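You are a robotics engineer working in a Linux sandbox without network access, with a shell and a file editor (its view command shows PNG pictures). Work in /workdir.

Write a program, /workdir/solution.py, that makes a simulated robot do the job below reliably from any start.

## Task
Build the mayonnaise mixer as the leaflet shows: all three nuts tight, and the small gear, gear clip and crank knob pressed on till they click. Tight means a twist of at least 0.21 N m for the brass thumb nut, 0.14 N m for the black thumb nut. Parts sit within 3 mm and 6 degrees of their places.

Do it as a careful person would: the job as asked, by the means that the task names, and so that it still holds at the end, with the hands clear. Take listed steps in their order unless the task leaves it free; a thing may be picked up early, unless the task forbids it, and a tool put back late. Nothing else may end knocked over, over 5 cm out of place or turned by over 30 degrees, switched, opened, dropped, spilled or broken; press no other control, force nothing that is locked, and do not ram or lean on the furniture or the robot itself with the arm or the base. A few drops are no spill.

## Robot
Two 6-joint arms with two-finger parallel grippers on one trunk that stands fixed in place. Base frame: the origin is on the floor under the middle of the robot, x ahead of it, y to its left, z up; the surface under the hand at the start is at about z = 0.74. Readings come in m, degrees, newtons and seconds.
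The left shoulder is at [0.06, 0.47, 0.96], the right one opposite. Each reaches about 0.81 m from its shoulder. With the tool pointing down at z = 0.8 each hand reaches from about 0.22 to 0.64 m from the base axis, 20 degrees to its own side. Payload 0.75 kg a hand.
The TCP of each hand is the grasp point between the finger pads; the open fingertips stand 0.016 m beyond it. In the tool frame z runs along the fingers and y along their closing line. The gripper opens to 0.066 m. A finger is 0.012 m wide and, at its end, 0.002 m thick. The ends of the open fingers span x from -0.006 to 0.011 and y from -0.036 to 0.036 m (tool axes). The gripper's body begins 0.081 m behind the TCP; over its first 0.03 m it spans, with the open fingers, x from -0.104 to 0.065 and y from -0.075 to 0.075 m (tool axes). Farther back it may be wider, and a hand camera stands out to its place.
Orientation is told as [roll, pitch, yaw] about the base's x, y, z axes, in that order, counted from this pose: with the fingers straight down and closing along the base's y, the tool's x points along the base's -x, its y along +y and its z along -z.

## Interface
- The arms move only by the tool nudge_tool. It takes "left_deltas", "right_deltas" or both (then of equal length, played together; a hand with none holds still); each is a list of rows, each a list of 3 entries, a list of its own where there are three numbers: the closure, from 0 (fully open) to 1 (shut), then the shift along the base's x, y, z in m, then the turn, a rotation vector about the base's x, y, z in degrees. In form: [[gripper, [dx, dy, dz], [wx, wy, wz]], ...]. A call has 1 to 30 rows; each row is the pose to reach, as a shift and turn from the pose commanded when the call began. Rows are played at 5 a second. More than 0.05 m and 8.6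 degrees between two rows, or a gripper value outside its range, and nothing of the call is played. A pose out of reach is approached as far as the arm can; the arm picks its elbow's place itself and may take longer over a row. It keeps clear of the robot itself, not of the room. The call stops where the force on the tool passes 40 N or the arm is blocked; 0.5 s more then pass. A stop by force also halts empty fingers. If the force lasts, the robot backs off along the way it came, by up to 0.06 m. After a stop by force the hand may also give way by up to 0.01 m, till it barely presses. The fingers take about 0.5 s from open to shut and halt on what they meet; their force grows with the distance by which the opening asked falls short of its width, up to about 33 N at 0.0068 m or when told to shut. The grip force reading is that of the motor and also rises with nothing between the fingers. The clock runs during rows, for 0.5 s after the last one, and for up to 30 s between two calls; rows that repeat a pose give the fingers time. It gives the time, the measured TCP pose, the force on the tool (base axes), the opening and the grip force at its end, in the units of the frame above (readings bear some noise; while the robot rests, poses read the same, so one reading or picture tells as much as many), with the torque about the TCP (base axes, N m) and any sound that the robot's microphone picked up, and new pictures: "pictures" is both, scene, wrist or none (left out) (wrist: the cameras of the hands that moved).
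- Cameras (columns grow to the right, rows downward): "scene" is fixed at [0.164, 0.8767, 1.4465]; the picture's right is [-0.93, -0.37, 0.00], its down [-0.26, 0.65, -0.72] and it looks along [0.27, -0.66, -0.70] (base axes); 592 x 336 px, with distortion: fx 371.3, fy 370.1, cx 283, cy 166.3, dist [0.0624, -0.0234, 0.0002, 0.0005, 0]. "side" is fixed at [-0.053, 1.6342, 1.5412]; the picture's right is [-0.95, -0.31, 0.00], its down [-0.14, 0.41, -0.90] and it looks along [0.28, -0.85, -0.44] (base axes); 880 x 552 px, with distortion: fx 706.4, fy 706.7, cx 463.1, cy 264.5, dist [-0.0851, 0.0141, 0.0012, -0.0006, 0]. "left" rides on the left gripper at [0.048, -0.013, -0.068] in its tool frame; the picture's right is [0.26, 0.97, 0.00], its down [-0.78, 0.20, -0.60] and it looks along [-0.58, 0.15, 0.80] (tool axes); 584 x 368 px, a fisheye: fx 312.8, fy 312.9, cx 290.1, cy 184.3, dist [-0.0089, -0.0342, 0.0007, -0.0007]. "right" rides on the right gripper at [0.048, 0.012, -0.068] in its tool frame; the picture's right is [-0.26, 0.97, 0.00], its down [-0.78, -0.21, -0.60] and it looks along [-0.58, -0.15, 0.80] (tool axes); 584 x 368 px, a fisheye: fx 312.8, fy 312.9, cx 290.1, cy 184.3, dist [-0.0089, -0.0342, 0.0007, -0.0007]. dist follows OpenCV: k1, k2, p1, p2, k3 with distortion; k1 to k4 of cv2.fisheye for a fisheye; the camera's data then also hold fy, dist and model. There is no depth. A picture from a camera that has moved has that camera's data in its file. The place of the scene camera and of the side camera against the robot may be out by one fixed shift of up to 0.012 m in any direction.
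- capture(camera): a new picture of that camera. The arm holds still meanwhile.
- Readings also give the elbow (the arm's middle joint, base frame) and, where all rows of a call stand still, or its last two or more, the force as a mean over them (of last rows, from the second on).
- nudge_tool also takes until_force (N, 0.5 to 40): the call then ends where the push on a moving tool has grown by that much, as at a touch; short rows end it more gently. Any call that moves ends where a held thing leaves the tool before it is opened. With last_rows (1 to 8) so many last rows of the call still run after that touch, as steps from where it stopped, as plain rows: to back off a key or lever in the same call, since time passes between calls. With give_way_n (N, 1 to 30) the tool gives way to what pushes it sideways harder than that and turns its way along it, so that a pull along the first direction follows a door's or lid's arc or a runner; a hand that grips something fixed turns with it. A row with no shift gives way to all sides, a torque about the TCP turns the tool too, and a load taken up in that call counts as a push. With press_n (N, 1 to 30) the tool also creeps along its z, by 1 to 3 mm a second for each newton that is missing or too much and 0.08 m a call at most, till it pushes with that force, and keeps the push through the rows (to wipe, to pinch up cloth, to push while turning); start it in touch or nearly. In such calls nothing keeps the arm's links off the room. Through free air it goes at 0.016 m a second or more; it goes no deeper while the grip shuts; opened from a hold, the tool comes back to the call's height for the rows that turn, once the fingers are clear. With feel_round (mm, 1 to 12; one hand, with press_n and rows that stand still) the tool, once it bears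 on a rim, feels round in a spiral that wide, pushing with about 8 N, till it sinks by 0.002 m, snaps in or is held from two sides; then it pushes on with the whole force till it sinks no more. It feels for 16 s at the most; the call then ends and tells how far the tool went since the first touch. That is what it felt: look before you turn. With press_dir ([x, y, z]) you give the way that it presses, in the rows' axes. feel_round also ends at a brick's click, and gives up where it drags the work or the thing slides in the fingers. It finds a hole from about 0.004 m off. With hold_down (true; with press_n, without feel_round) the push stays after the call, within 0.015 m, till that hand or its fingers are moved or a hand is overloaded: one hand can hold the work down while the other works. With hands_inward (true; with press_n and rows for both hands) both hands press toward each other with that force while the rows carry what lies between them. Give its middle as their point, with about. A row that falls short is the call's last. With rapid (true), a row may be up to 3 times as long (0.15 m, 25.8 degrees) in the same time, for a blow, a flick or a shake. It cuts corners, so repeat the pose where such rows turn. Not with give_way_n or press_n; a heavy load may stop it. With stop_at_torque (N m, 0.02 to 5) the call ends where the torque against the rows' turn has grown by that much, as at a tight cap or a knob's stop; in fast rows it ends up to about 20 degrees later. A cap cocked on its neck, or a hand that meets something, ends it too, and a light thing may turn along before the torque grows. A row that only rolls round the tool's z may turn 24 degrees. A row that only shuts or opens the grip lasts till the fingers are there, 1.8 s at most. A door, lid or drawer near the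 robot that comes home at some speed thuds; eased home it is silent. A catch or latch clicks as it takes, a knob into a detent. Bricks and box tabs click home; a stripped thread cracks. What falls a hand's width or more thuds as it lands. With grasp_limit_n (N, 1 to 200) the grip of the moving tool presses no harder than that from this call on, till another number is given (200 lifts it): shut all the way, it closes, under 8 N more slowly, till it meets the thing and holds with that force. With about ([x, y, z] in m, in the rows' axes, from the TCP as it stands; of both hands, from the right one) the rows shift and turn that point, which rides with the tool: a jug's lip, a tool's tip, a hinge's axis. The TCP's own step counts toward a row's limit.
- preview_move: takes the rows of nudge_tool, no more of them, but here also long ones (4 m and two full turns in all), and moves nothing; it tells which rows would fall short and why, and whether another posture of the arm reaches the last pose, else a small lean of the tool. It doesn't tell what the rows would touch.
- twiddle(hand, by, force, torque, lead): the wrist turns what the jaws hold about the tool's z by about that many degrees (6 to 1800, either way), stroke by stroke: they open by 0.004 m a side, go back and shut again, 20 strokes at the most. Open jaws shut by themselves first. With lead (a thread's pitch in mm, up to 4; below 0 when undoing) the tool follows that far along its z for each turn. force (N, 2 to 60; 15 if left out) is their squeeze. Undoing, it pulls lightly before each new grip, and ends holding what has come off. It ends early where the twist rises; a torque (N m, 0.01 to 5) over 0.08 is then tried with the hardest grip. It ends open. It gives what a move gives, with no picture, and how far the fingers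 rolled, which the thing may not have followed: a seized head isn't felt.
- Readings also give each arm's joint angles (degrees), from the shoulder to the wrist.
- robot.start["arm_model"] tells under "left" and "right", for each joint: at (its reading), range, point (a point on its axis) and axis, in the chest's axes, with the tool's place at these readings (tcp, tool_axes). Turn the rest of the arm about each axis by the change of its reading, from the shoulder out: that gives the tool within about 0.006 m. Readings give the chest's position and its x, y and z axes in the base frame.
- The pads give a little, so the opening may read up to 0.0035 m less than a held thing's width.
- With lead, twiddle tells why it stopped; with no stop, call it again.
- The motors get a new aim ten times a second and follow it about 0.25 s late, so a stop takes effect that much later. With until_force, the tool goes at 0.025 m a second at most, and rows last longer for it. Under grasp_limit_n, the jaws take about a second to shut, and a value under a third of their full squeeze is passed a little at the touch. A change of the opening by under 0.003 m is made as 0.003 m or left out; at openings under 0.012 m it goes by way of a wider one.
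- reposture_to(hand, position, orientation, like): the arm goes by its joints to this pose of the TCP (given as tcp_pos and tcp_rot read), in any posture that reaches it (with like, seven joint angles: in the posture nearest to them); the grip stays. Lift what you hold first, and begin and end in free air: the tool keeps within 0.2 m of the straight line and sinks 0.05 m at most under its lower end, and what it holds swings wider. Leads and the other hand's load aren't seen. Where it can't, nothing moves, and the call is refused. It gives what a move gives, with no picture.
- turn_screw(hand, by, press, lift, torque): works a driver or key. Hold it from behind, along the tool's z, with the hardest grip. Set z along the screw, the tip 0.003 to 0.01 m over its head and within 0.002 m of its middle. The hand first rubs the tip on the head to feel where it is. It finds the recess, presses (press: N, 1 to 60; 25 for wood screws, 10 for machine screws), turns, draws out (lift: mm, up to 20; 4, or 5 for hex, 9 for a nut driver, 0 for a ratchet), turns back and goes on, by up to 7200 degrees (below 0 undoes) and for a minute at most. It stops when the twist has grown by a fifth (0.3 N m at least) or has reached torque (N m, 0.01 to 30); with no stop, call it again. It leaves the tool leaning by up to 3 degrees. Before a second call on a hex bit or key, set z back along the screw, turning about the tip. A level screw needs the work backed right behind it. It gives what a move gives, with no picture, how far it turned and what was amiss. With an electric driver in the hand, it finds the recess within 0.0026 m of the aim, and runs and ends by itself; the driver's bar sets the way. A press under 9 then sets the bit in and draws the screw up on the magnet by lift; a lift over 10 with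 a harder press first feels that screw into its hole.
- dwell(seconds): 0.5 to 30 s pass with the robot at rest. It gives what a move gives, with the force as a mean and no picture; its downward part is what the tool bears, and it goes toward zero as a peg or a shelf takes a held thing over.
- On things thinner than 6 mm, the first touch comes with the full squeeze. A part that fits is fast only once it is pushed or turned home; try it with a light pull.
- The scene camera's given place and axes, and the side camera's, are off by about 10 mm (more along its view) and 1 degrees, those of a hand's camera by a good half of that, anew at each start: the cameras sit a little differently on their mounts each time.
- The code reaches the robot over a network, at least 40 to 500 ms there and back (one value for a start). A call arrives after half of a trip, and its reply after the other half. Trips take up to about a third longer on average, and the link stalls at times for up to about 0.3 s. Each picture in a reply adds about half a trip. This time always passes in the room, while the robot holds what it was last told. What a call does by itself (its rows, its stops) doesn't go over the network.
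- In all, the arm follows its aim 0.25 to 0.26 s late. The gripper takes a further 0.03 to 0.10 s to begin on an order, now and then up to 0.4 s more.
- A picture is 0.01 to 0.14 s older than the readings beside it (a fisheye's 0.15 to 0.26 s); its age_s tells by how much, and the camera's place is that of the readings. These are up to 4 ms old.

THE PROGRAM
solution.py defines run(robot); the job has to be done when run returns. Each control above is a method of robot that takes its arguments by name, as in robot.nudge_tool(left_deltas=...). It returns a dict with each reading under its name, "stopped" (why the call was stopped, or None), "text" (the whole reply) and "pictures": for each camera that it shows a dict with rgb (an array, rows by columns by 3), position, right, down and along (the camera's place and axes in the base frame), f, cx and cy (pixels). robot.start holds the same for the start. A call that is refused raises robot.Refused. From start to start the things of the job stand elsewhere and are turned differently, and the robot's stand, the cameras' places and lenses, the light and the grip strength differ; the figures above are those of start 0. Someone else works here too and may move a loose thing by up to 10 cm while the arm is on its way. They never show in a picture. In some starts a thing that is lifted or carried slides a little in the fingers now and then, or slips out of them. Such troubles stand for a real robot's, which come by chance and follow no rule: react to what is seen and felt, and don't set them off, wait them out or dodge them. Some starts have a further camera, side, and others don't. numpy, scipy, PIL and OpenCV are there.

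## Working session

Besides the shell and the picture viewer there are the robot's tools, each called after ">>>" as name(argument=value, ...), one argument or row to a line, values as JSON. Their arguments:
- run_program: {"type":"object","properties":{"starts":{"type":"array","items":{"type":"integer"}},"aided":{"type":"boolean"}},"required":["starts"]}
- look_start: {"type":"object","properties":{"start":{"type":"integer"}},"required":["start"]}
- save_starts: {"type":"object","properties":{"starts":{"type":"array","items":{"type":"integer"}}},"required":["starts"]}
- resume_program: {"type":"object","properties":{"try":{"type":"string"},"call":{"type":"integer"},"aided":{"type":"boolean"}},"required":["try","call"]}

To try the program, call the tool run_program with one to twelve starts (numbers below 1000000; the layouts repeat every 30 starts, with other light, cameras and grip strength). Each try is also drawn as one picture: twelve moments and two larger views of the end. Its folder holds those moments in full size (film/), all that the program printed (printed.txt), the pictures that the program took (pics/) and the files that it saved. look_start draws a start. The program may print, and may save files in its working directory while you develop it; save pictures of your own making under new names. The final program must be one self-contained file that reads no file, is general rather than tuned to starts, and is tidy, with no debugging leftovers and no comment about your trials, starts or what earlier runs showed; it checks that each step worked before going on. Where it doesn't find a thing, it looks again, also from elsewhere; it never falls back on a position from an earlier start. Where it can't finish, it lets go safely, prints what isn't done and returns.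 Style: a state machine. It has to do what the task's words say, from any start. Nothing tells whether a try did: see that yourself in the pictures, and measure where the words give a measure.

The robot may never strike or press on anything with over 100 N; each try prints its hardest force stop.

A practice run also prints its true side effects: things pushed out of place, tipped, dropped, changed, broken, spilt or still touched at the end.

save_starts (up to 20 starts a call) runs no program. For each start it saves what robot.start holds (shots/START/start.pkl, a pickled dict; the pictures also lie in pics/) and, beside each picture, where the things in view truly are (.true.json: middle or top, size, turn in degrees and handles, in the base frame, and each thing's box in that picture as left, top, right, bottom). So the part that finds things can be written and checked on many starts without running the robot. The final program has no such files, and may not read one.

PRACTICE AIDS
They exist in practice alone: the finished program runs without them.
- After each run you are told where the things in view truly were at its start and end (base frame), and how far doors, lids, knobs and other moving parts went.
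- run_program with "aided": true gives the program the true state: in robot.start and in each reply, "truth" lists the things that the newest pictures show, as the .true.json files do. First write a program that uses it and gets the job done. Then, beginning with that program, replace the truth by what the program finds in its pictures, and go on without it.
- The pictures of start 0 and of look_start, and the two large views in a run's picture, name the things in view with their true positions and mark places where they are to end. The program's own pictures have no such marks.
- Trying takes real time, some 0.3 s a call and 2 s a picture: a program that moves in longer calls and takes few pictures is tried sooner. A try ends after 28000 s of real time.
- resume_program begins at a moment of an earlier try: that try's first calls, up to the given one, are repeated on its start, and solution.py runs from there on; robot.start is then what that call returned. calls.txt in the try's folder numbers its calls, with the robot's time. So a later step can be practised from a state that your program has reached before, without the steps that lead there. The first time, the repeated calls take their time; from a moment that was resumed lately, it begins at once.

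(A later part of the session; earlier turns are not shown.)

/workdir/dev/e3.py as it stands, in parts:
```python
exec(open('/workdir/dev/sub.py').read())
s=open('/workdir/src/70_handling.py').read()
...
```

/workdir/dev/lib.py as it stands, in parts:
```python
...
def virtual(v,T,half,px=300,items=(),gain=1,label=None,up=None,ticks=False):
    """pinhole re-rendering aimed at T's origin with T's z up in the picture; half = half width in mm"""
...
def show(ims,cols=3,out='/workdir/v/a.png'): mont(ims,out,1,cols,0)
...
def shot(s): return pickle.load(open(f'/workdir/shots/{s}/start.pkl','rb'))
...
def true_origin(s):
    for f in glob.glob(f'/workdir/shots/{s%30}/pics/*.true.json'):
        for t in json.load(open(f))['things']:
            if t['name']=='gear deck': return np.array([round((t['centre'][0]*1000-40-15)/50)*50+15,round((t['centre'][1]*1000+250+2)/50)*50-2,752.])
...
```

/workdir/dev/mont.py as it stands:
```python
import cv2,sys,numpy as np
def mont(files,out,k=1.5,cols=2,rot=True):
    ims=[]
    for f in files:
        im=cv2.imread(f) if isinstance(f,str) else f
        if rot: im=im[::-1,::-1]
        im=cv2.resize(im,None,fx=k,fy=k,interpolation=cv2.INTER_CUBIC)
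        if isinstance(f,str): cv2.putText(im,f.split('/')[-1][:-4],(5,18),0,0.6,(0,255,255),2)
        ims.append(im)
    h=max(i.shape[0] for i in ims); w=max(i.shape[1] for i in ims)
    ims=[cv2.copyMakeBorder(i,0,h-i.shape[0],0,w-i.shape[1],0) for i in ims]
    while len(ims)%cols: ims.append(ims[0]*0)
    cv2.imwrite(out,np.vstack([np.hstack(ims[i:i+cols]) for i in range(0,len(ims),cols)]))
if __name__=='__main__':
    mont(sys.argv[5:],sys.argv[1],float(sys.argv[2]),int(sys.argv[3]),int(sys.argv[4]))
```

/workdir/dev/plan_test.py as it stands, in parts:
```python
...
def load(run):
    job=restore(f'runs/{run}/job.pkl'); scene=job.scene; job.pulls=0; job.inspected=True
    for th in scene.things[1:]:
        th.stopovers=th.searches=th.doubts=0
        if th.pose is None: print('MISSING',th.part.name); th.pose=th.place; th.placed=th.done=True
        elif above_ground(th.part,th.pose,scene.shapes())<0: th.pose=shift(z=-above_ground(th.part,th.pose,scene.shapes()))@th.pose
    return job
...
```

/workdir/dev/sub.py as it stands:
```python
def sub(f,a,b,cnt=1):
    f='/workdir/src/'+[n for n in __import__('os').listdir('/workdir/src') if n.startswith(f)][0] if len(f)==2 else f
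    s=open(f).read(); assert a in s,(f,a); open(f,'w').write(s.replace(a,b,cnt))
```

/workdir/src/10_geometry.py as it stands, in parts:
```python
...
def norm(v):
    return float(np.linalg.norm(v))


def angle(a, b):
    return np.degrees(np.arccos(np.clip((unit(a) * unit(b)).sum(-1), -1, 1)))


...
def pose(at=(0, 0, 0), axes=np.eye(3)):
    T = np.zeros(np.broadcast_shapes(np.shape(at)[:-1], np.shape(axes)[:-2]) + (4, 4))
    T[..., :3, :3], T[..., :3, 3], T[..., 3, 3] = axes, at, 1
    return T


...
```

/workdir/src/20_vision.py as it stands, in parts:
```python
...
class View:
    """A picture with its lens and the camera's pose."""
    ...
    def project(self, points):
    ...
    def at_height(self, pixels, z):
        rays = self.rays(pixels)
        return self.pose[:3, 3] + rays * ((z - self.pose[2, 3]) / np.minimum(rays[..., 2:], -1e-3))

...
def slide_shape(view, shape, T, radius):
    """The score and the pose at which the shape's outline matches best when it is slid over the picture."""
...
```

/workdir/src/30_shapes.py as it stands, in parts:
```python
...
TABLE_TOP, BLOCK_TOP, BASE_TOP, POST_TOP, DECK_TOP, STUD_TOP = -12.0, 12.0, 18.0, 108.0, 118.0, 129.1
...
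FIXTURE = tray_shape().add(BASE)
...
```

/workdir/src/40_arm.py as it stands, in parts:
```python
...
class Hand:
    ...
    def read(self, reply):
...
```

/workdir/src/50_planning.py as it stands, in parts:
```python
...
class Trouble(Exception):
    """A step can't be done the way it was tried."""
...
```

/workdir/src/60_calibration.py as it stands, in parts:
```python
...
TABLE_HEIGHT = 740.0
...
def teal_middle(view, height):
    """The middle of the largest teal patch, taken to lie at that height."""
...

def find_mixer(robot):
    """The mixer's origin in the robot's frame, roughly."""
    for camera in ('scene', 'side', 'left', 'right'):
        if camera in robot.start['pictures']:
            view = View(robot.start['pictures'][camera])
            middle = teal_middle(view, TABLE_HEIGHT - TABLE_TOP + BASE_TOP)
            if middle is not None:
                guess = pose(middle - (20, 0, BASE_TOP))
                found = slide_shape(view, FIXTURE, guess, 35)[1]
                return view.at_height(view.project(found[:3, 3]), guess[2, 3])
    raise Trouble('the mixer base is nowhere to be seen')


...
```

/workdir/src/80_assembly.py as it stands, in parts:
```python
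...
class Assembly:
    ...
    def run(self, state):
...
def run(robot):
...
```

>>> save_starts(
  starts=[195,189,193,197,199,200,1001,1002,1003,1004,1005,1006,1007,1008,1009,1010,1011,1012,1013,1014],
)

```text
shots/195: start.pkl, pics/000_scene.true.json, pics/000_right.true.json, pics/000_left.true.json, pics/000_side.true.json
shots/189: start.pkl, pics/000_scene.true.json, pics/000_right.true.json, pics/000_left.true.json, pics/000_side.true.json
shots/193: start.pkl, pics/000_scene.true.json, pics/000_right.true.json, pics/000_left.true.json, pics/000_side.true.json
shots/197: start.pkl, pics/000_scene.true.json, pics/000_right.true.json, pics/000_left.true.json, pics/000_side.true.json
shots/199: start.pkl, pics/000_scene.true.json, pics/000_right.true.json, pics/000_left.true.json, pics/000_side.true.json
shots/200: start.pkl, pics/000_scene.true.json, pics/000_right.true.json, pics/000_left.true.json, pics/000_side.true.json
shots/1001: start.pkl, pics/000_scene.true.json, pics/000_right.true.json, pics/000_left.true.json, pics/000_side.true.json
shots/1002: start.pkl, pics/000_scene.true.json, pics/000_right.true.json, pics/000_left.true.json, pics/000_side.true.json
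shots/1003: start.pkl, pics/000_scene.true.json, pics/000_right.true.json, pics/000_left.true.json, pics/000_side.true.json
shots/1004: start.pkl, pics/000_scene.true.json, pics/000_right.true.json, pics/000_left.true.json, pics/000_side.true.json
shots/1005: start.pkl, pics/000_scene.true.json, pics/000_right.true.json, pics/000_left.true.json, pics/000_side.true.json
shots/1006: start.pkl, pics/000_scene.true.json, pics/000_right.true.json, pics/000_left.true.json, pics/000_side.true.json
shots/1007: start.pkl, pics/000_scene.true.json, pics/000_right.true.json, pics/000_left.true.json, pics/000_side.true.json
shots/1008: start.pkl, pics/000_scene.true.json, pics/000_right.true.json, pics/000_left.true.json, pics/000_side.true.json
shots/1009: start.pkl, pics/000_scene.true.json, pics/000_right.true.json, pics/000_left.true.json, pics/000_side.true.json
shots/1010: start.pkl, pics/000_scene.true.json, pics/000_right.true.json, pics/000_left.true.json, pics/000_side.true.json
shots/1011: start.pkl, pics/000_scene.true.json, pics/000_right.true.json, pics/000_left.true.json, pics/000_side.true.json
shots/1012: start.pkl, pics/000_scene.true.json, pics/000_right.true.json, pics/000_left.true.json, pics/000_side.true.json
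shots/1013: start.pkl, pics/000_scene.true.json, pics/000_right.true.json, pics/000_left.true.json, pics/000_side.true.json
shots/1014: start.pkl, pics/000_scene.true.json, pics/000_right.true.json, pics/000_left.true.json, pics/000_side.true.json
```

```bash
cd /workdir && export OMP_NUM_THREADS=1 OPENBLAS_NUM_THREADS=1 && cat runs/032_start195/pics/000_left.json | head -c 700; echo; cat > dev/origin_test.py <<'EOF'
exec(open('/workdir/dev/lib.py').read())
def start_pictures(folder):
    P={}
    for cam in ('scene','side','left','right'):
        f=f'{folder}/pics/000_{cam}'
        if os.path.exists(f+'.json'): P[cam]=dict(json.load(open(f+'.json')),rgb=cv2.imread(f+'.png')[:,:,::-1].copy())
    return P
def all_starts():
    S={int(f.split('start')[1]):f for f in glob.glob('runs/0*_start*') if os.path.exists(f+'/pics/000_scene.json')}
    S.update({int(f.split('/')[1]):f for f in glob.glob('shots/*')})
    return {s:(shot(s)['pictures'] if f.startswith('shots') else start_pictures(f)) for s,f in sorted(S.items())}
if __name__=='__main__':
    class R: pass
    rows=[]
    for s,P in all_starts().items():
        O=true_origin(s); out=[]
        for cam in ('scene','side','left','right'):
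            r=R(); r.start={'pictures':{cam:P[cam]} if cam in P else {}}
            try: out.append(norm((find_mixer(r)-O)[:2]))
            except Trouble: out.append(-1)
        rows.append([s]+out)
    rows=np.array(rows); print(len(rows),'no side',(rows[:,2]<0).sum()); print(rows[rows[:,1]>25].round().astype(int)); print(np.percentile(rows[:,1:],(10,50,90,97),axis=0))
EOF
python3 dev/origin_test.py
```

```text
{"position": [0.3358, 0.1562, 1.0386], "right": [-0.2504, 0.9679, 0.0199], "down": [0.7852, 0.191, 0.5891], "along": [0.5664, 0.1631, -0.8078], "f": 312.8, "cx": 290.1, "cy": 184.3, "fy": 312.9, "dist": [-0.0089, -0.0342, 0.0007, -0.0007], "model": "fisheye", "age_s": 0.226}
135 no side 0
[[   0   51   77    8    5]
 [   1   26   21   21   17]
 [   3   26   28   17   22]
 [   7   38   25   13   25]
 [  12   30   36   12   16]
 [  14   47   35   18   45]
 [  18   28   76   28   19]
 [  19   27   32   12    6]
 [  30   26   25   24   12]
 [  32   25   12   13   32]
 [  33   36   17    7   27]
 [  37   41   17   31   36]
 [  43   52   15  109    7]
 [  47   29   25    8   12]
 [  54   35    4   18   13]
 [  55   25   26   10   18]
 [  56   51   23    7   24]
 [  63   35    1   11   21]
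 [  65   40   25   22   34]
 [  66   36   20   18   29]
 [  67   29   20   48   60]
 [  68   52   34   26   12]
 [  71   26    8    5   11]
 [  72   29   29   78   14]
 [  75   32   13   20   19]
 [  82   33   12    7   28]
 [  83   56   63   44   23]
 [  84   31   10   23    5]
 [  97   27    9   37   23]
 [  98   43   34   12   15]
 [ 106   65   46   16   15]
 [ 114   39   26   29   19]
 [ 128   27   18    9   16]
 [ 152   28    9   26   33]
 [ 153   28   29   20   23]
 [ 162   27   35    2   15]
 [ 189   34   20   16   19]
 [ 191   34   47   15   20]
 [ 193   36   30   33    3]
 [ 195  187   10    8   14]
 [1002   30   14  131   12]
 [1003   28    3   25    5]
 [1005   31    5   36   18]]
[[ 6.96  7.31  7.64  6.96]
 [19.07 22.32 19.3  18.12]
 [35.99 45.93 42.91 33.44]
 [51.65 73.17 77.58 43.56]]
```

```bash
cd /workdir && export OMP_NUM_THREADS=1 OPENBLAS_NUM_THREADS=1 && cat > /tmp/e1.py <<'EOF'
exec(open('/workdir/dev/sub.py').read())
sub('60','''def find_mixer(robot):
    """The mixer's origin in the robot's frame, roughly."""
    for camera in ('scene', 'side', 'left', 'right'):
        if camera in robot.start['pictures']:
            view = View(robot.start['pictures'][camera])
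            middle = teal_middle(view, TABLE_HEIGHT - TABLE_TOP + BASE_TOP)
            if middle is not None:
                guess = pose(middle - (20, 0, BASE_TOP))
                found = slide_shape(view, FIXTURE, guess, 35)[1]
                return view.at_height(view.project(found[:3, 3]), guess[2, 3])
    raise Trouble('the mixer base is nowhere to be seen')
''','''def find_mixer(pictures):
    """The mixer's origin in the robot's frame, roughly: the median of where the pictures show it."""
    origins = []
    for view in map(View, pictures):
        middle = teal_middle(view, TABLE_HEIGHT - TABLE_TOP + BASE_TOP)
        if middle is not None:
            guess = pose(middle - (20, 0, BASE_TOP))
            found = slide_shape(view, FIXTURE, guess, 35)[1]
            origins.append(view.at_height(view.project(found[:3, 3]), guess[2, 3]))
    if not origins:
        raise Trouble('the mixer base is nowhere to be seen')
    return np.median(origins, 0)
''')
EOF
python3 /tmp/e1.py; cat > dev/t3.py <<'EOF'
exec(open('/workdir/dev/origin_test.py').read().split("if __name__")[0])
rows=[]
for s,P in all_starts().items():
    O=true_origin(s)
    rows.append([s,'side' in P]+[norm((find_mixer([P[c] for c in cams if c in P])-O)[:2]) for cams in (('scene','side','left','right'),('scene','left','right'))])
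rows=np.array(rows); print(rows[:,1].mean(),rows[rows[:,2:].max(1)>28].round().astype(int)); print(np.percentile(rows[:,2:],(10,50,90,97,100),axis=0))
EOF
python3 dev/t3.py
```

```text
1.0 [[ 37   1  15  29]
 [ 67   1  31  35]
 [ 83   1  34  20]
 [106   1  32  20]
 [114   1  18  30]]
[[ 3.75  4.01]
 [10.   12.78]
 [20.51 22.1 ]
 [27.49 25.49]
 [33.82 34.89]]
```

```bash
cd /workdir && for r in 193 197 199; do ls runs/032_start$r/pics/*.png | tail -70 | sed 's/.*\///; s/.png//' | tr '\n' ' '; echo; done; ls runs/032_start193/film
```

```text
211_right 212_right 213_right 215_right 216_right 218_left 219_left 220_left 221_left 222_left 223_left 224_left 226_left 227_left 228_left 229_left 230_left 232_right 233_right 235_right 236_right 237_right 238_right 239_right 240_right 241_right 242_right 244_right 245_right 246_right 247_right 248_right 249_right 251_right 252_right 253_right 254_right 255_right 256_right 257_right 258_right 259_right 260_right 261_right 262_right 264_right 265_right 266_right 268_left 269_left 270_left 271_left 272_left 273_left 274_left 275_left 276_left 277_left 279_left 280_left 282_right 283_right 284_right 285_right 287_right 288_right 289_right 290_right 291_right 292_right 
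421_right 422_right 424_left 425_left 426_left 427_left 428_left 429_left 430_left 431_left 432_left 433_left 434_left 435_left 436_left 439_right 440_right 441_right 442_right 444_right 445_right 446_right 447_right 449_left 450_left 452_right 454_right 455_right 456_right 457_right 458_right 459_right 460_right 461_right 462_right 463_right 464_right 465_right 466_right 467_right 468_right 469_right 470_right 471_right 472_right 474_left 476_left 477_left 478_left 479_left 480_left 481_left 482_left 483_left 484_left 485_left 486_left 487_left 489_right 490_right 491_right 492_right 494_right 496_right 497_right 498_right 500_left 501_left 503_right 504_right 
729_left 730_left 731_left 733_right 734_right 735_right 736_right 737_right 738_right 739_right 740_right 741_right 742_right 743_right 744_right 745_right 746_right 749_left 750_left 751_left 752_left 753_left 754_left 755_left 756_left 757_left 758_left 759_left 760_left 761_left 762_left 763_left 764_left 765_left 766_left 767_left 768_left 769_left 770_left 771_left 772_left 773_left 774_left 775_left 776_left 777_left 780_right 781_right 782_right 783_right 784_right 785_right 786_right 787_right 788_right 789_right 790_right 791_right 792_right 793_right 795_left 796_left 797_left 798_left 799_left 800_left 801_left 802_left 803_left 804_left 
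00_0s.png
01_29s.png
02_69s.png
03_92s.png
04_123s.png
05_181s.png
06_256s.png
07_334s.png
08_412s.png
09_510s.png
10_703s.png
11_816s.png
```

```bash
cd /workdir && export OMP_NUM_THREADS=1 OPENBLAS_NUM_THREADS=1 && cat > dev/near.py <<'EOF'
"""near.py run x y z [from_n] ... : the nearest pictures of a spot (robot frame, m) in a run's pics"""
exec(open('/workdir/dev/lib.py').read())
def near(run,at,lo=0,count=3,half=70,px=420):
    at=np.array(at)*1000; c=[]
    for f in sorted(glob.glob(f'runs/{run}/pics/*_*t.json')):
        n=int(os.path.basename(f).split('_')[0]); d=json.load(open(f)); p=np.array(d['position'])*1000
        if n>=lo and angle(at-p,d['along'])<32 and all(norm(p-k[3])>40 for k in c): c.append((norm(at-p),f,d,p))
    ims=[]
    for _,f,d,p in sorted(c,key=lambda k:k[0])[:count]:
        v=View(dict(d,rgb=cv2.imread(f[:-4]+'png')[:,:,::-1].copy())); ims.append(virtual(v,pose(at),half,px,label=run[-3:]+' '+os.path.basename(f)[:-5]))
    return ims
if __name__=='__main__':
    show(near('032_start193',(0.385,-0.148,0.759),175)+near('032_start197',(0.546,-0.037,0.775),380)+near('032_start199',(0.367,0.278,0.766),690))
EOF
python3 dev/near.py
```

```text
(no output)
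```

View /workdir/v/a.png

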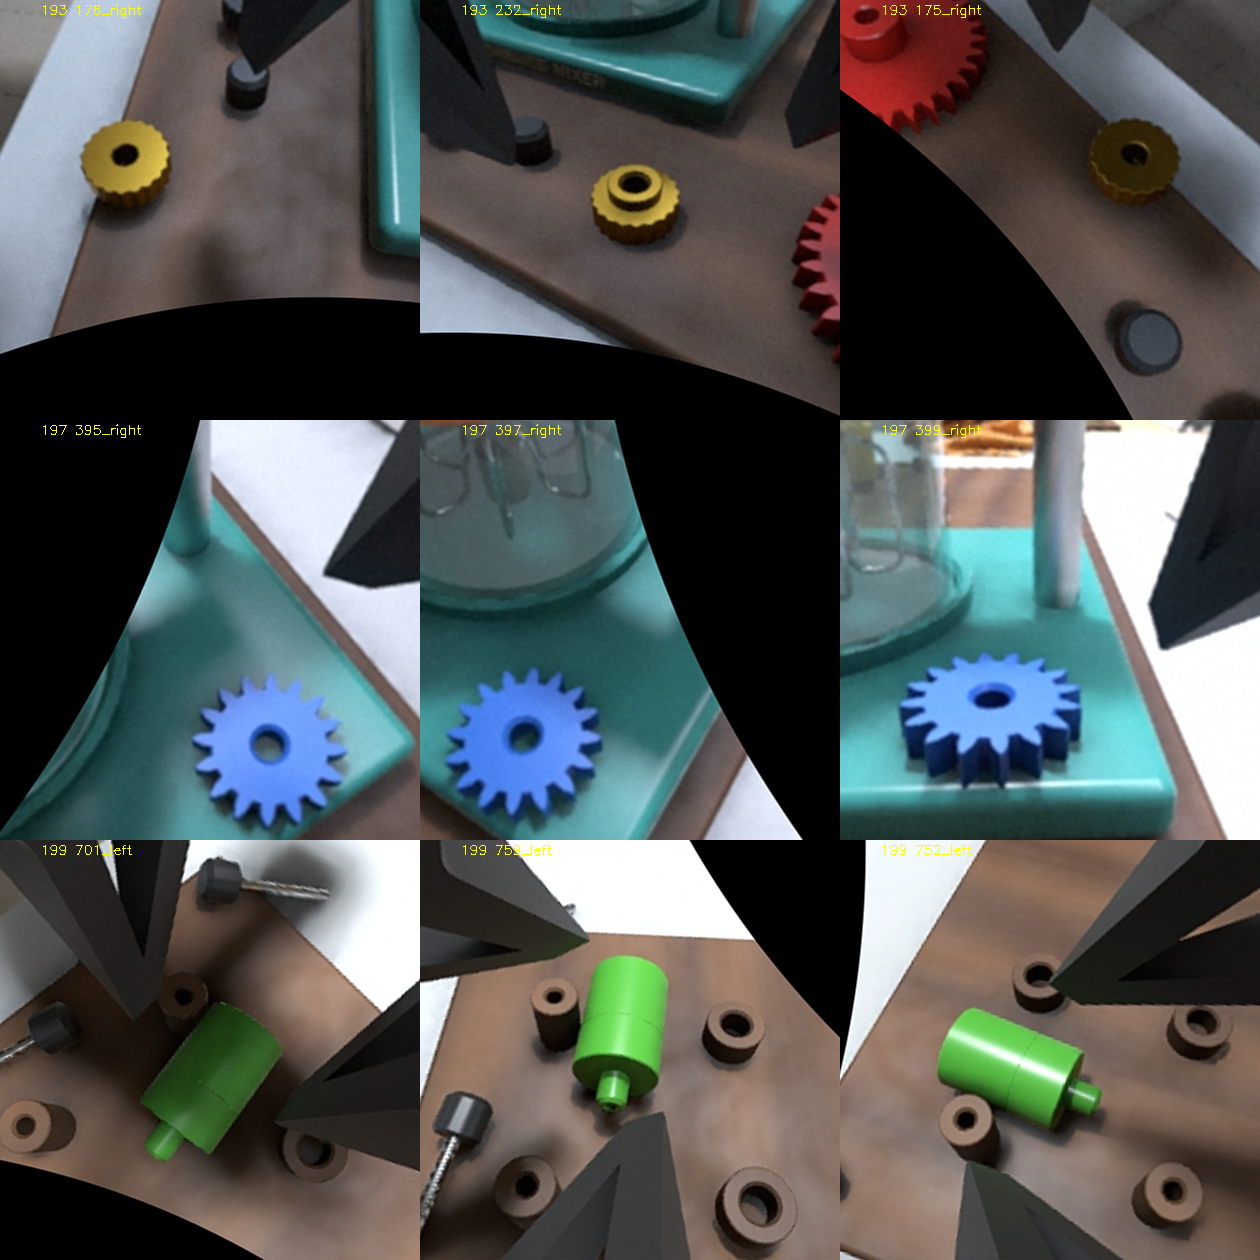

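```bash
cd /workdir && export OMP_NUM_THREADS=1 OPENBLAS_NUM_THREADS=1 && ls runs/032_start197/pics/*.png | sed 's/.*\///; s/.png//' | awk '$1>"380" && $1<"412"' | tr '\n' ' '; grep -B12 "SETBACK the fingers missed the middle" runs/031_start150/log.txt runs/030_start127/log.txt | grep -E "plan|spot|last look|gripped" | cut -c1-190; grep -h "gripped" runs/03[01]*/log.txt | awk '$6==44' | cut -d' ' -f5-; cd runs/032_start197/pics; python3 ../../../dev/mont.py /workdir/v/a.png 1.0 2 1 $(ls *.png | awk '$1>"395" && $1<"409"' | head -6)
```

```text
384_right 388_left 390_right 392_left 393_left 395_right 397_right 399_right 406_right 407_right 408_right 409_right 410_right 411_right runs/031_start150/log.txt-[357 960s cpu159] spot middle gear 0.85 396 [0.81 0.12 0.52] 0.26 0.42
runs/031_start150/log.txt-[357 960s cpu159] STATE plan_move middle gear
runs/031_start150/log.txt-[357 960s cpu159] plan right 5.23 least 1.84 1.55 lean 36 [0.  0.  7.5] 58
runs/031_start150/log.txt-[358 964s cpu159] last look 0.86 200 [-0.18 -0.47  0.46  0.08  0.04  0.01]
runs/031_start150/log.txt-[363 970s cpu159] gripped 16.9 44 [-0.35  2.85 -2.4  -0.99 -0.13 -0.13] 32.2
runs/030_start127/log.txt-[400 1075s cpu156] spot middle gear 0.86 393 [-10.04  -4.79  -7.91] 0.28 0.17
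runs/030_start127/log.txt-[400 1075s cpu156] STATE plan_move middle gear
runs/030_start127/log.txt-[400 1075s cpu156] plan right 5.22 least 2.16 2.17 lean -36 [0.  0.  7.5] 58
runs/030_start127/log.txt-[401 1082s cpu156] last look 0.83 204 [-0.83 -0.66  0.01  0.29 -0.09  0.14]
runs/030_start127/log.txt-[407 1090s cpu156] gripped 0.0 44 [-6.86 -2.8  -6.03  0.96 -0.11 -0.77] 19.4
42.8 44 [-0.82 -0.3   0.15 -0.02  0.08  0.05] 32.8
42.8 44 [-0.72  2.55  1.   -0.15 -0.21  0.23] 24.6
42.8 44 [-1.36  1.1   0.47 -0.15 -0.21 -0.02] 33.7
42.1 44 [-1.22  1.62  0.48 -0.34 -0.11  0.04] 30.9
0.0 44 [-6.86 -2.8  -6.03  0.96 -0.11 -0.77] 19.4
43.6 44 [ 0.39 -0.52  1.82  0.32 -0.42  0.27] 23.9
42.2 44 [-1.15  0.27 -0.41 -0.22  0.43 -0.13] 32.9
43.5 44 [-0.39 -0.53  0.61  0.3  -0.59 -0.28] 27.8
43.6 44 [ 0.78 -2.2   0.36  0.15 -0.21  0.04] 33.0
42.3 44 [-0.55  1.28 -0.61 -0.08  0.01  0.13] 32.9
42.5 44 [-0.69 -1.16 -0.38 -0.03 -0.23  0.09] 27.9
42.7 44 [-0.78 -0.4   0.   -0.25  0.81  0.11] 33.1
42.6 44 [-1.81 -0.07  0.69 -0.08 -0.21 -0.11] 33.3
42.6 44 [-1.29  0.73 -0.85 -0.05 -0.17  0.05] 31.0
43.5 44 [-0.18  0.43  0.37 -0.16 -0.33 -0.45] 31.1
42.3 44 [-0.96  0.03 -0.61  0.45 -0.18  0.02] 29.4
42.5 44 [ 1.04  0.46  1.27 -0.06  0.27 -0.22] 25.8
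42.5 44 [ 0.56  0.26 -0.49 -0.03  0.03  0.15] 32.8
16.9 44 [-0.35  2.85 -2.4  -0.99 -0.13 -0.13] 32.2
43.5 44 [-0.66  0.32  0.09 -0.03 -0.27 -0.12] 31.8
43.7 44 [-2.38  0.72  0.2  -0.17 -0.31  0.72] 27.9
43.4 44 [-1.04  2.51 -0.96 -0.45 -0.23 -0.11] 32.9
42.6 44 [ 1.43  0.1   0.63 -0.21  0.03 -0.02] 28.3
43.5 44 [-4.12 -1.13 -3.18  0.51  0.37 -0.06] 25.9
42.6 44 [ 2.09 -0.3   1.44 -0.34  0.17  0.12] 29.4
43.5 44 [-1.81  1.25  1.76 -0.04 -0.16 -0.26] 27.3
```

```bash
cd /workdir && cat dev/mc_test.py; sed -n 1,186p src/65_finding.py
```

```text
"""mc_test.py N runs... : the planner with each part moved at random just before it is taken"""
import io
_src=open('/workdir/dev/plan_test.py').read(); exec(_src[:_src.index("if __name__")])
rng=np.random.default_rng(int(sys.argv[2].split('start')[1]))
def clone(job):
    b=io.BytesIO(); _P(b).dump(job); b.seek(0); return _U(b).load()
def moved(sc,th):
    far0=min(norm(h.errors[:2]-th.middle[:2]) for h in sc.hands)
    for _ in range(200):
        step=rng.uniform(20,100)*spin(2,rng.uniform(0,360))[:3,0]
        tilt=angle(th.pose[:3,2],Z); tilt=min(th.part.rests,key=lambda t:abs(t-tilt)) if th.part.name!='needle' else 83
        if 'dripper' in th.part.name and rng.random()<0.7: tilt=90
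        T=spin(2,heading(th.pose[:3,2] if tilt else th.pose[:3,0])+rng.uniform(-30,30))@spin(1,tilt)@pose(-th.part.middle); T=pose((th.middle+step)*(1,1,0))@T
        skin=apply(T,th.part.shape.skin); g=ground_at(skin)
        if np.ptp(g)>0 or np.abs(off_tray(skin)).min()<2: continue
        T=shift(z=g[0]-skin[:,2].min())@T; skin=apply(T,th.part.shape.skin); m=apply(T,th.part.middle)
        far=min(norm(h.errors[:2]-m[:2]) for h in sc.hands)
        if far>max(far0,620) or far<240 or skin[:,0].min()<-200: continue
        if distances(np.vstack([skin,apply(T,th.part.core)]),sc.hiders(th)+sc.clutter,10).min()<5: continue
        if distances(np.vstack([apply(S,s.skin) for s,S in sc.hiders(th)]),[(th.part.shape,T)],10).min()<5: continue
        return T
for run in sys.argv[2:]:
    job=load(run); t0=time.time(); n=0
    for k in range(1,len(job.scene.things)):
        play(job,lambda j,name: j.step is j.scene.things[k] and name=='look_at_part' and j.thing is j.step)
        if job.scene.things[k].done or job.scene.things[k].part.name=='deck': continue
        for _ in range(int(sys.argv[1])):
            j=clone(job); th=j.scene.things[k]; T=moved(j.scene,th)
            if T is None: continue
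            th.pose=T; n+=1
            s,_=play(j,lambda j,name: th.done)
            if 'FAIL' in s: print(' ',run[-2:],th.part.name,apply(T,th.part.middle).round(),round(angle(T[:3,2],Z)),round(heading(T[:3,2])),s,flush=True)
    print(run[-2:],n,f'{time.time()-t0:.0f}s',flush=True)
# ----------------------------------------------------------------------------
# Finding the parts: their colours tell where to try, and their edges how they lie.
# ----------------------------------------------------------------------------
CLOTH_TINT, TRAY_TINT = (0.42, -0.68), (0.22, -0.13)
DARK_PARTS = ('needle', 'clip', 'black nut')


def off_tray(at):
    return np.maximum(np.abs(at[..., 0] + 20) - 150, np.abs(at[..., 1]) - 400)


def base_among(others):
    return [pair for pair in others if pair[0] is BASE]


def on_base(at, others):
    """Which points are over the base, which is one of the (shape, pose) pairs."""
    return distances(at.reshape(-1, 3) * (1, 1, 0) + Z, base_among(others), 1.0).reshape(at.shape[:-1]) < 0


def ground_at(at, others=(), margin=0.0):
    """The height of the surface under a point."""
    return np.select([off_tray(at) > -margin, ~on_base(at, others), at[..., 2] < POST_TOP], [TABLE_TOP, 0.0, BASE_TOP], DECK_TOP)


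def grounds(part, at, others):
    """The heights of the surfaces that the part may rest on about there. The deck has blocks under it."""
    return set(ground_at(at + 20 * np.array([X, Y, -X, -Y]), others)) | ({BLOCK_TOP} if part.name == 'deck' else set())


def above_ground(part, T, others):
    """How far the part is above what is under it. On the mixer it may rest at any height."""
    skin = apply(T, part.shape.skin)
    if on_base(skin, others).any() and skin[:, 2].min() > BASE_TOP - 3:
        return 0.0
    height = (skin[:, 2] - ground_at(skin, margin=3.0)).min()
    return min(height, height - BLOCK_TOP * (part.name == 'deck'), key=abs)


def rested(part, T, others):
    """The pose set right where it is all but upright, or all but on its ground."""
    if angle(T[:3, 2], Z) < 4:
        T = swing(T[:3, 2], Z, apply(T, part.middle)) @ T
    height = above_ground(part, T, others)
    return shift(z=-height) @ T if -5 < height < 2 else T


def tint_of(colours, cast):
    logs = np.log(colours + 6.0)
    return logs[..., ::2] - logs[..., 1:2] - cast


def likeness(tints, tint):
    """From 0 to 1. A colour may be paler or deeper than told, but its hue has to fit. Grey may be bluish."""
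    off, depth = tints - tint, norm(tint)
    if tint == GREY:
        off = off - 0.7 * np.minimum(off @ unit(TRAY_TINT), 0)[..., None] * unit(TRAY_TINT)
    along = off @ unit(tint)
    return np.exp(-0.5 * ((along / (0.055 + 0.3 * depth)) ** 2 + ((off ** 2).sum(-1) - along ** 2) / (0.055 + 0.07 * depth) ** 2))


def in_sight(view, points, others=()):
    ok = view.inside(view.project(points))
    ok[ok] = ~hidden_in(view, points[ok], others)
    return ok


def stands_out(colours, white):
    """From 0 to 1: how much darker the colours are than the white round them."""
    return 1 - np.exp(-(np.maximum(np.log((white[..., 1] + 6) / (colours[..., 1] + 6)), 0) / 0.55) ** 2)


def colour_cast(views):
    """The tint that the white table has in these pictures."""
    spots = np.column_stack(grid(np.arange(-200, 160, 10), np.arange(-560, 560, 10), [TABLE_TOP]))
    spots = spots[off_tray(spots) > 15]
    colours = np.concatenate([view.sample(view.project(spots)[None])[0][in_sight(view, spots)] for view in views])
    return np.median(tint_of(colours, 0), 0)


class Chart:
    """What several pictures show at each spot at some height over the surfaces that are under a level."""
    STEP = 2.5

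    def __init__(self, views, low, high, others, level=0.0, height=9.0):
        self.views, self.raised = views, height > 20
        self.spots = np.stack(np.meshgrid(*(np.arange(a, b, self.STEP) for a, b in zip(low, high)), [level], indexing='ij'), -1)[:, :, 0]
        self.spots[..., 2] = ground_at(self.spots, others) + height
        self.layers = []
        for view in views:
            way = view.pose[:3, 3] - self.spots
            weight = (250 * way[..., 2] / (way ** 2).sum(-1)) ** 4
            seen = np.linalg.norm(way[..., :2], axis=-1) < 1.1 * way[..., 2]
            seen[seen] = in_sight(view, self.spots[seen], base_among(others))
            small = view.reduced(0.5)
            around = cv2.morphologyEx(small.smooth, cv2.MORPH_CLOSE, cv2.getStructuringElement(cv2.MORPH_ELLIPSE, (17, 17)))
            here, around = (small.sample(small.project(self.spots), image)[seen] for image in (small.smooth, around))
            on_tray = off_tray(self.spots - way * self.spots[..., 2:] / way[..., 2:])[seen] < -3
            self.layers.append((seen, weight[seen], tint_of(here, view.cast), np.maximum(stands_out(here, around), on_tray)))

    def share(self, tint):
        """For each spot, the share of the pictures that have that tint there. The bare table doesn't count as grey."""
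        total, weights = np.zeros(self.spots.shape[:2]), np.full(self.spots.shape[:2], 0.03)
        for seen, weight, tints, not_table in self.layers:
            total[seen] += weight * likeness(tints, tint) * (not_table if tint == GREY else 1)
            weights[seen] += weight
        return total / weights

    def free(self, others, margin=4):
        """The spots that none of the (shape, pose) pairs covers."""
        spots = self.spots.reshape(-1, 3)
        return np.all([distances(spots + up * Z, others, margin + 1) > margin for up in (-5, 7)], 0).reshape(self.spots.shape[:2])

    def blobs(self, part, count, others):
        """The spots that look most like the part's top. Shadows are grey too, so a grey spot has to stand out
        on all sides."""
        inner, outer = (np.linalg.norm((points - part.middle)[:, :2], axis=1) for points in (part.core, part.shape.skin))
        inner, outer = inner.min() - 3, outer.max()
        steps = np.arange(-int(outer / self.STEP) - 5, int(outer / self.STEP) + 6) * self.STEP
        offsets = np.stack(np.meshgrid(steps, steps), -1)
        out = np.abs(np.linalg.norm(offsets, axis=-1) - (inner + outer) / 2) - (outer - inner) / 2
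        sectors = [(out > 4) & (out < 12) & (np.abs(wrap(heading(offsets) - way)) < 25) for way in range(0, 360, 30)]
        share = self.share(part.tint) * self.free(others)
        on, *beside = (cv2.filter2D(share, -1, area / area.sum()) for area in [out < 0] + sectors)
        heat = on - 0.8 * (np.max(beside, 0) if part.tint == GREY else np.mean(beside, 0))
        peaks = (heat == cv2.dilate(heat, np.ones((len(steps) * 2 // 3,) * 2))) & (heat > max(0.01, 0.15 * heat.max()))
        return self.spots[peaks][np.argsort(-heat[peaks])[:count]]

    def outlines(self, part, count, others):
        """The spots where the outline of a part without a colour of its own matches best."""
        spots = self.spots[12::24, 12::24][self.free(others)[12::24, 12::24]]
        matches = [max(search_near(self.views, part, at, 32, others, (0,)), key=lambda match: match[0]) for at in spots]
        return [apply(T, part.middle) for _, T in sorted(matches, key=lambda match: -match[0])[:count]]

    def cloth(self, others):
        """The heap of cloth as a list of (shape, pose) pairs, empty if there is none."""
        cloth = (self.share(CLOTH_TINT) > 0.3) & self.free(others, 12)
        count, labels, stats, _ = cv2.connectedComponentsWithStats(cv2.morphologyEx(cloth.astype(np.uint8), cv2.MORPH_CLOSE, np.ones((5, 5))))
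        if count < 2 or stats[1:, 4].max() * self.STEP ** 2 < 5000:
            return []
        spots = self.spots[labels == 1 + stats[1:, 4].argmax()]
        rim = spots[(spots @ spin(2, np.arange(0, 360, 20))[:, :3, 0].T).argmax(0)] - spots.mean(0)
        return upright(Shape().hull(spots.mean(0) + np.vstack([0.95 * rim - 9 * Z, 0.85 * rim + 15 * Z, 0.5 * rim + 55 * Z])))


def attitudes(part, tilts, period):
    """The turns that the part may rest in, so close together that its outline moves by a few millimetres. On its
    side it lies on two teeth or wires."""
    phases = np.arange(0, period, min(period / 3, 5)) if period else np.zeros(1)
    return [spin(2, way) @ spin(1, tilt) @ spin(2, roll) for tilt in tilts
            for way in np.linspace(0, 360, max(1, int(np.sin(np.radians(tilt)) * part.size * 0.6)), endpoint=False)
            for roll in ([period / 2] if 45 < tilt < 135 else phases - way)]


def best_views(views, at, size, others, count=2):
    """The pictures that show most of what is round a spot, and from nearest."""
    points = at + size * np.column_stack(grid(*[(-0.5, 0, 0.5)] * 2, (0, 0.3)))
    worth = [in_sight(view, points, others).mean() ** 2 / norm(view.pose[:3, 3] - at) ** 2 for view in views]
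    return [views[k] for k in np.argsort(worth)[::-1][:count]]


def rough_poses(views, part, at, radius, turns, others):
    """For each turn of a part that rests near a spot: how well its outline matches at best, and its pose then."""
    grain = 3.0 if part.size > 200 else 0.85
    coarse = [view.reduced(min(1.0, norm(view.pose[:3, 3] - at) / view.focal[0] / grain)) for view in views]
    levels, others = grounds(part, at, others), in_the_way(views, part.shape, pose(at), others)
    steps = np.linspace(-radius, radius, 2 * int(radius / grain / 1.2) + 1)
    spots = np.column_stack([*grid(at[0] + steps, at[1] + steps), np.zeros(len(steps) ** 2)])
    level = np.mean([apply(R, part.shape.edges[:, :3])[:, 2].mean() - apply(R, part.shape.skin)[:, 2].min() for R in turns[::5]])
    matches = []
    for ground in levels:
        spots[:, 2] = ground + level
        slides = [view.project(spots) - view.project(spots[len(spots) // 2]) for view in coarse]
        reaches = [int(np.abs(slide).max()) + 1 for slide in slides]
        cells = [tuple(np.round(slide + reach).astype(int).T[::-1]) for slide, reach in zip(slides, reaches)]
        for R in turns:
            lying = R @ pose(-part.middle)
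            lying = shift(z=-level - apply(lying, part.shape.skin)[:, 2].min()) @ lying
            total, weight = np.zeros(len(spots)), 0.1
            for view, reach, cell in zip(coarse, reaches, cells):
                match, share = match_map(view, part.shape, pose(spots[len(spots) // 2]) @ lying, reach, others)
                total, weight = total + share * match[cell], weight + share
            matches.append((total.max() / weight, pose(spots[total.argmax()]) @ lying))
    return matches
```

```bash
cd /workdir && sed -n 202,300p src/65_finding.py; grep -n "    def " src/20_vision.py | sed -n 8,40p
```

```text
def turned_to_pin(views, gear, T, others):
    """The large gear's fit, turned by whole teeth so that its pin is where the pictures show it: it has edges,
    and its top is not red."""
    around = in_the_way(views, gear.shape, T, others) + [(Shape().tube(11.8, 10, 22).tube(4, 22, 32), T)]

    def evidence(T):
        top, total = apply(T, np.column_stack(grid(CRANK_PIN[0] + np.array([-1.5, 0, 1.5]), (-1.5, 0, 1.5), [22]))), 0.0
        for view in views:
            fit = fit_shape([view], PIN, T, [0.4] * 3 + [0.1] * 3, 2, around)
            red = np.clip(tint_of(view.sample(view.project(top)[None])[0], view.cast)[:, 0] - 0.2, 0, 0.5) * in_sight(view, top, around)
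            total += (fit.score - 0.25) * fit.count / 90 - red.mean()
        return total
    poses = T @ spin(2, np.arange(0, 360, 11.25))
    return refit(views, gear, poses[np.argmax([evidence(pose) + 0.25 * (k == 0) for k, pose in enumerate(poses)])], others)


def grounded(views, part, fit, others):
    """A fit that has strayed from its ground counts less. It is also tried held to the ground, as pictures from
    straight above hardly tell the height."""
    fits, height = [fit], above_ground(part, fit.pose, others)
    if abs(height) > 3:
        T = shift(z=-height) @ fit.pose
        fits.append(fit_shape(views, part.shape, T, [3, 3, 0.1, 3, 3, 3], 6, others, pivot=part.middle, axes=T[:3, :3].T))
    for fit in fits:
        fit.score *= np.exp(-(max(abs(above_ground(part, fit.pose, others)) - 3, 0) / 10) ** 2)
    return max(fits, key=lambda fit: fit.score)


def best_fit(views, part, matches, others, count=5):
    """Fits the best of the rough poses. Its score is then that of edges and colour together."""
    fits = []
    for _, T in sorted(matches, key=lambda match: -match[0])[:count]:
        near = best_views(views, apply(T, part.middle), 0.6 * part.size, others)
        fit = refit(near, part, T, others, 3.0, 7.0, 14.0 if part.size > 200 else 8.0)
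        if part.name == 'large gear':
            fit = turned_to_pin(near, part, fit.pose, others)
        fit = grounded(near, part, fit, others)
        if part.tint:
            fit.score *= min(1.0, colour_fits(near, part, fit.pose, others) / 0.4)
        fits.append(fit)
    return max(fits, key=lambda fit: fit.score)


def search_near(views, part, at, radius, others, tilts):
    turns = attitudes(part, tilts, 11.25 if part.name == 'large gear' else part.period)
    return rough_poses(best_views(views, at, 0.6 * part.size, others), part, at, radius, turns, others)


def search_chart(chart, part, count, others, tilts):
    """The part's likely fits in the chart, best first. The search ends once so many of them are beyond doubt."""
    fits = []
    if chart.raised:
        if part.name != 'needle':
            return fits
        tilts = (0,)
    things = [pair for pair in others if pair[0] not in STANDS]
    spots = list(chart.blobs(part, 8, things) if part.tint else chart.outlines(part, 5, things))
    if part.name == 'beater' and max(tilts) > 45:
        spots += list(chart.blobs(PARTS['clip'], 8, things))    # its hub looks much like the clip
    for at in spots:
        matches = search_near(chart.views, part, at, min(8 + 0.2 * part.size, 45), others, tilts)
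        if part.size > 140:
            matches = search_near(chart.views, part, apply(max(matches, key=lambda match: match[0])[1], part.middle), 10, others, tilts)
        fits = apart(fits + [best_fit(chart.views, part, matches, others)], part)
        if part.tint != GREY and sum(fit.score > 0.45 for fit in fits) >= count:
            break
    return fits


def apart(fits, part):
    """The fits from best to worst, without those that overlap a better one."""
    kept = []
    for fit in sorted(fits, key=lambda fit: -fit.score):
        if not overlaps(part, fit.pose, [(part.shape, other.pose) for other in kept]):
            kept.append(fit)
    return kept


def overlaps(part, T, others):
    return (distances(apply(T, part.core), others, 1.0) < -0.5).mean() > 0.15


def find_leaflet(views):
    """The leaflet's pose, or None if it isn't behind the tray."""
    spots = np.column_stack(grid((195, 245, 295), np.arange(-300, 40, 50), [30]))
    matches = [match for at in spots for match in rough_poses(best_views(views, at, 100, ()), LEAFLET, at, 28, spin(2, np.arange(-20, 21, 4)), ())]
    fit = best_fit(views, LEAFLET, matches, ())
    note('leaflet', fit.score, fit.pose[:3, 3], heading(fit.pose[:3, 0]))
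    return fit.pose if fit.score > 0.3 else None


75:    def __init__(self, spacing=1.5):
82:    def curve(self, points, tangents, radius=0.0, weight=1.0):
89:    def line(self, a, b, radius=0.0, weight=1.0, end_radius=None):
97:    def outline(self, corners, z, radius=0.0, weight=1.0):
102:    def circle(self, r, z, at=(0, 0), radius=0.0, weight=1.0):
107:    def tube(self, r, z0, z1, at=(0, 0), bore=0.0, opaque=True):
113:    def rod(self, r, z0, z1, at=(0, 0), bore=0.0, weight=1.0):
116:    def teeth(self, count, root, tip, height, foot=2.1, point=0.45):
124:    def hull(self, corners):
129:    def box(self, x0, x1, y0, y1, z0, z1):
132:    def add(self, other, T=np.eye(4)):
143:    def contour(self, eye):
152:    def hides(self, points, eye, skin=0.25):
172:    def distance(self, points, opaque=False):
197:    def ball(shape, T):
```

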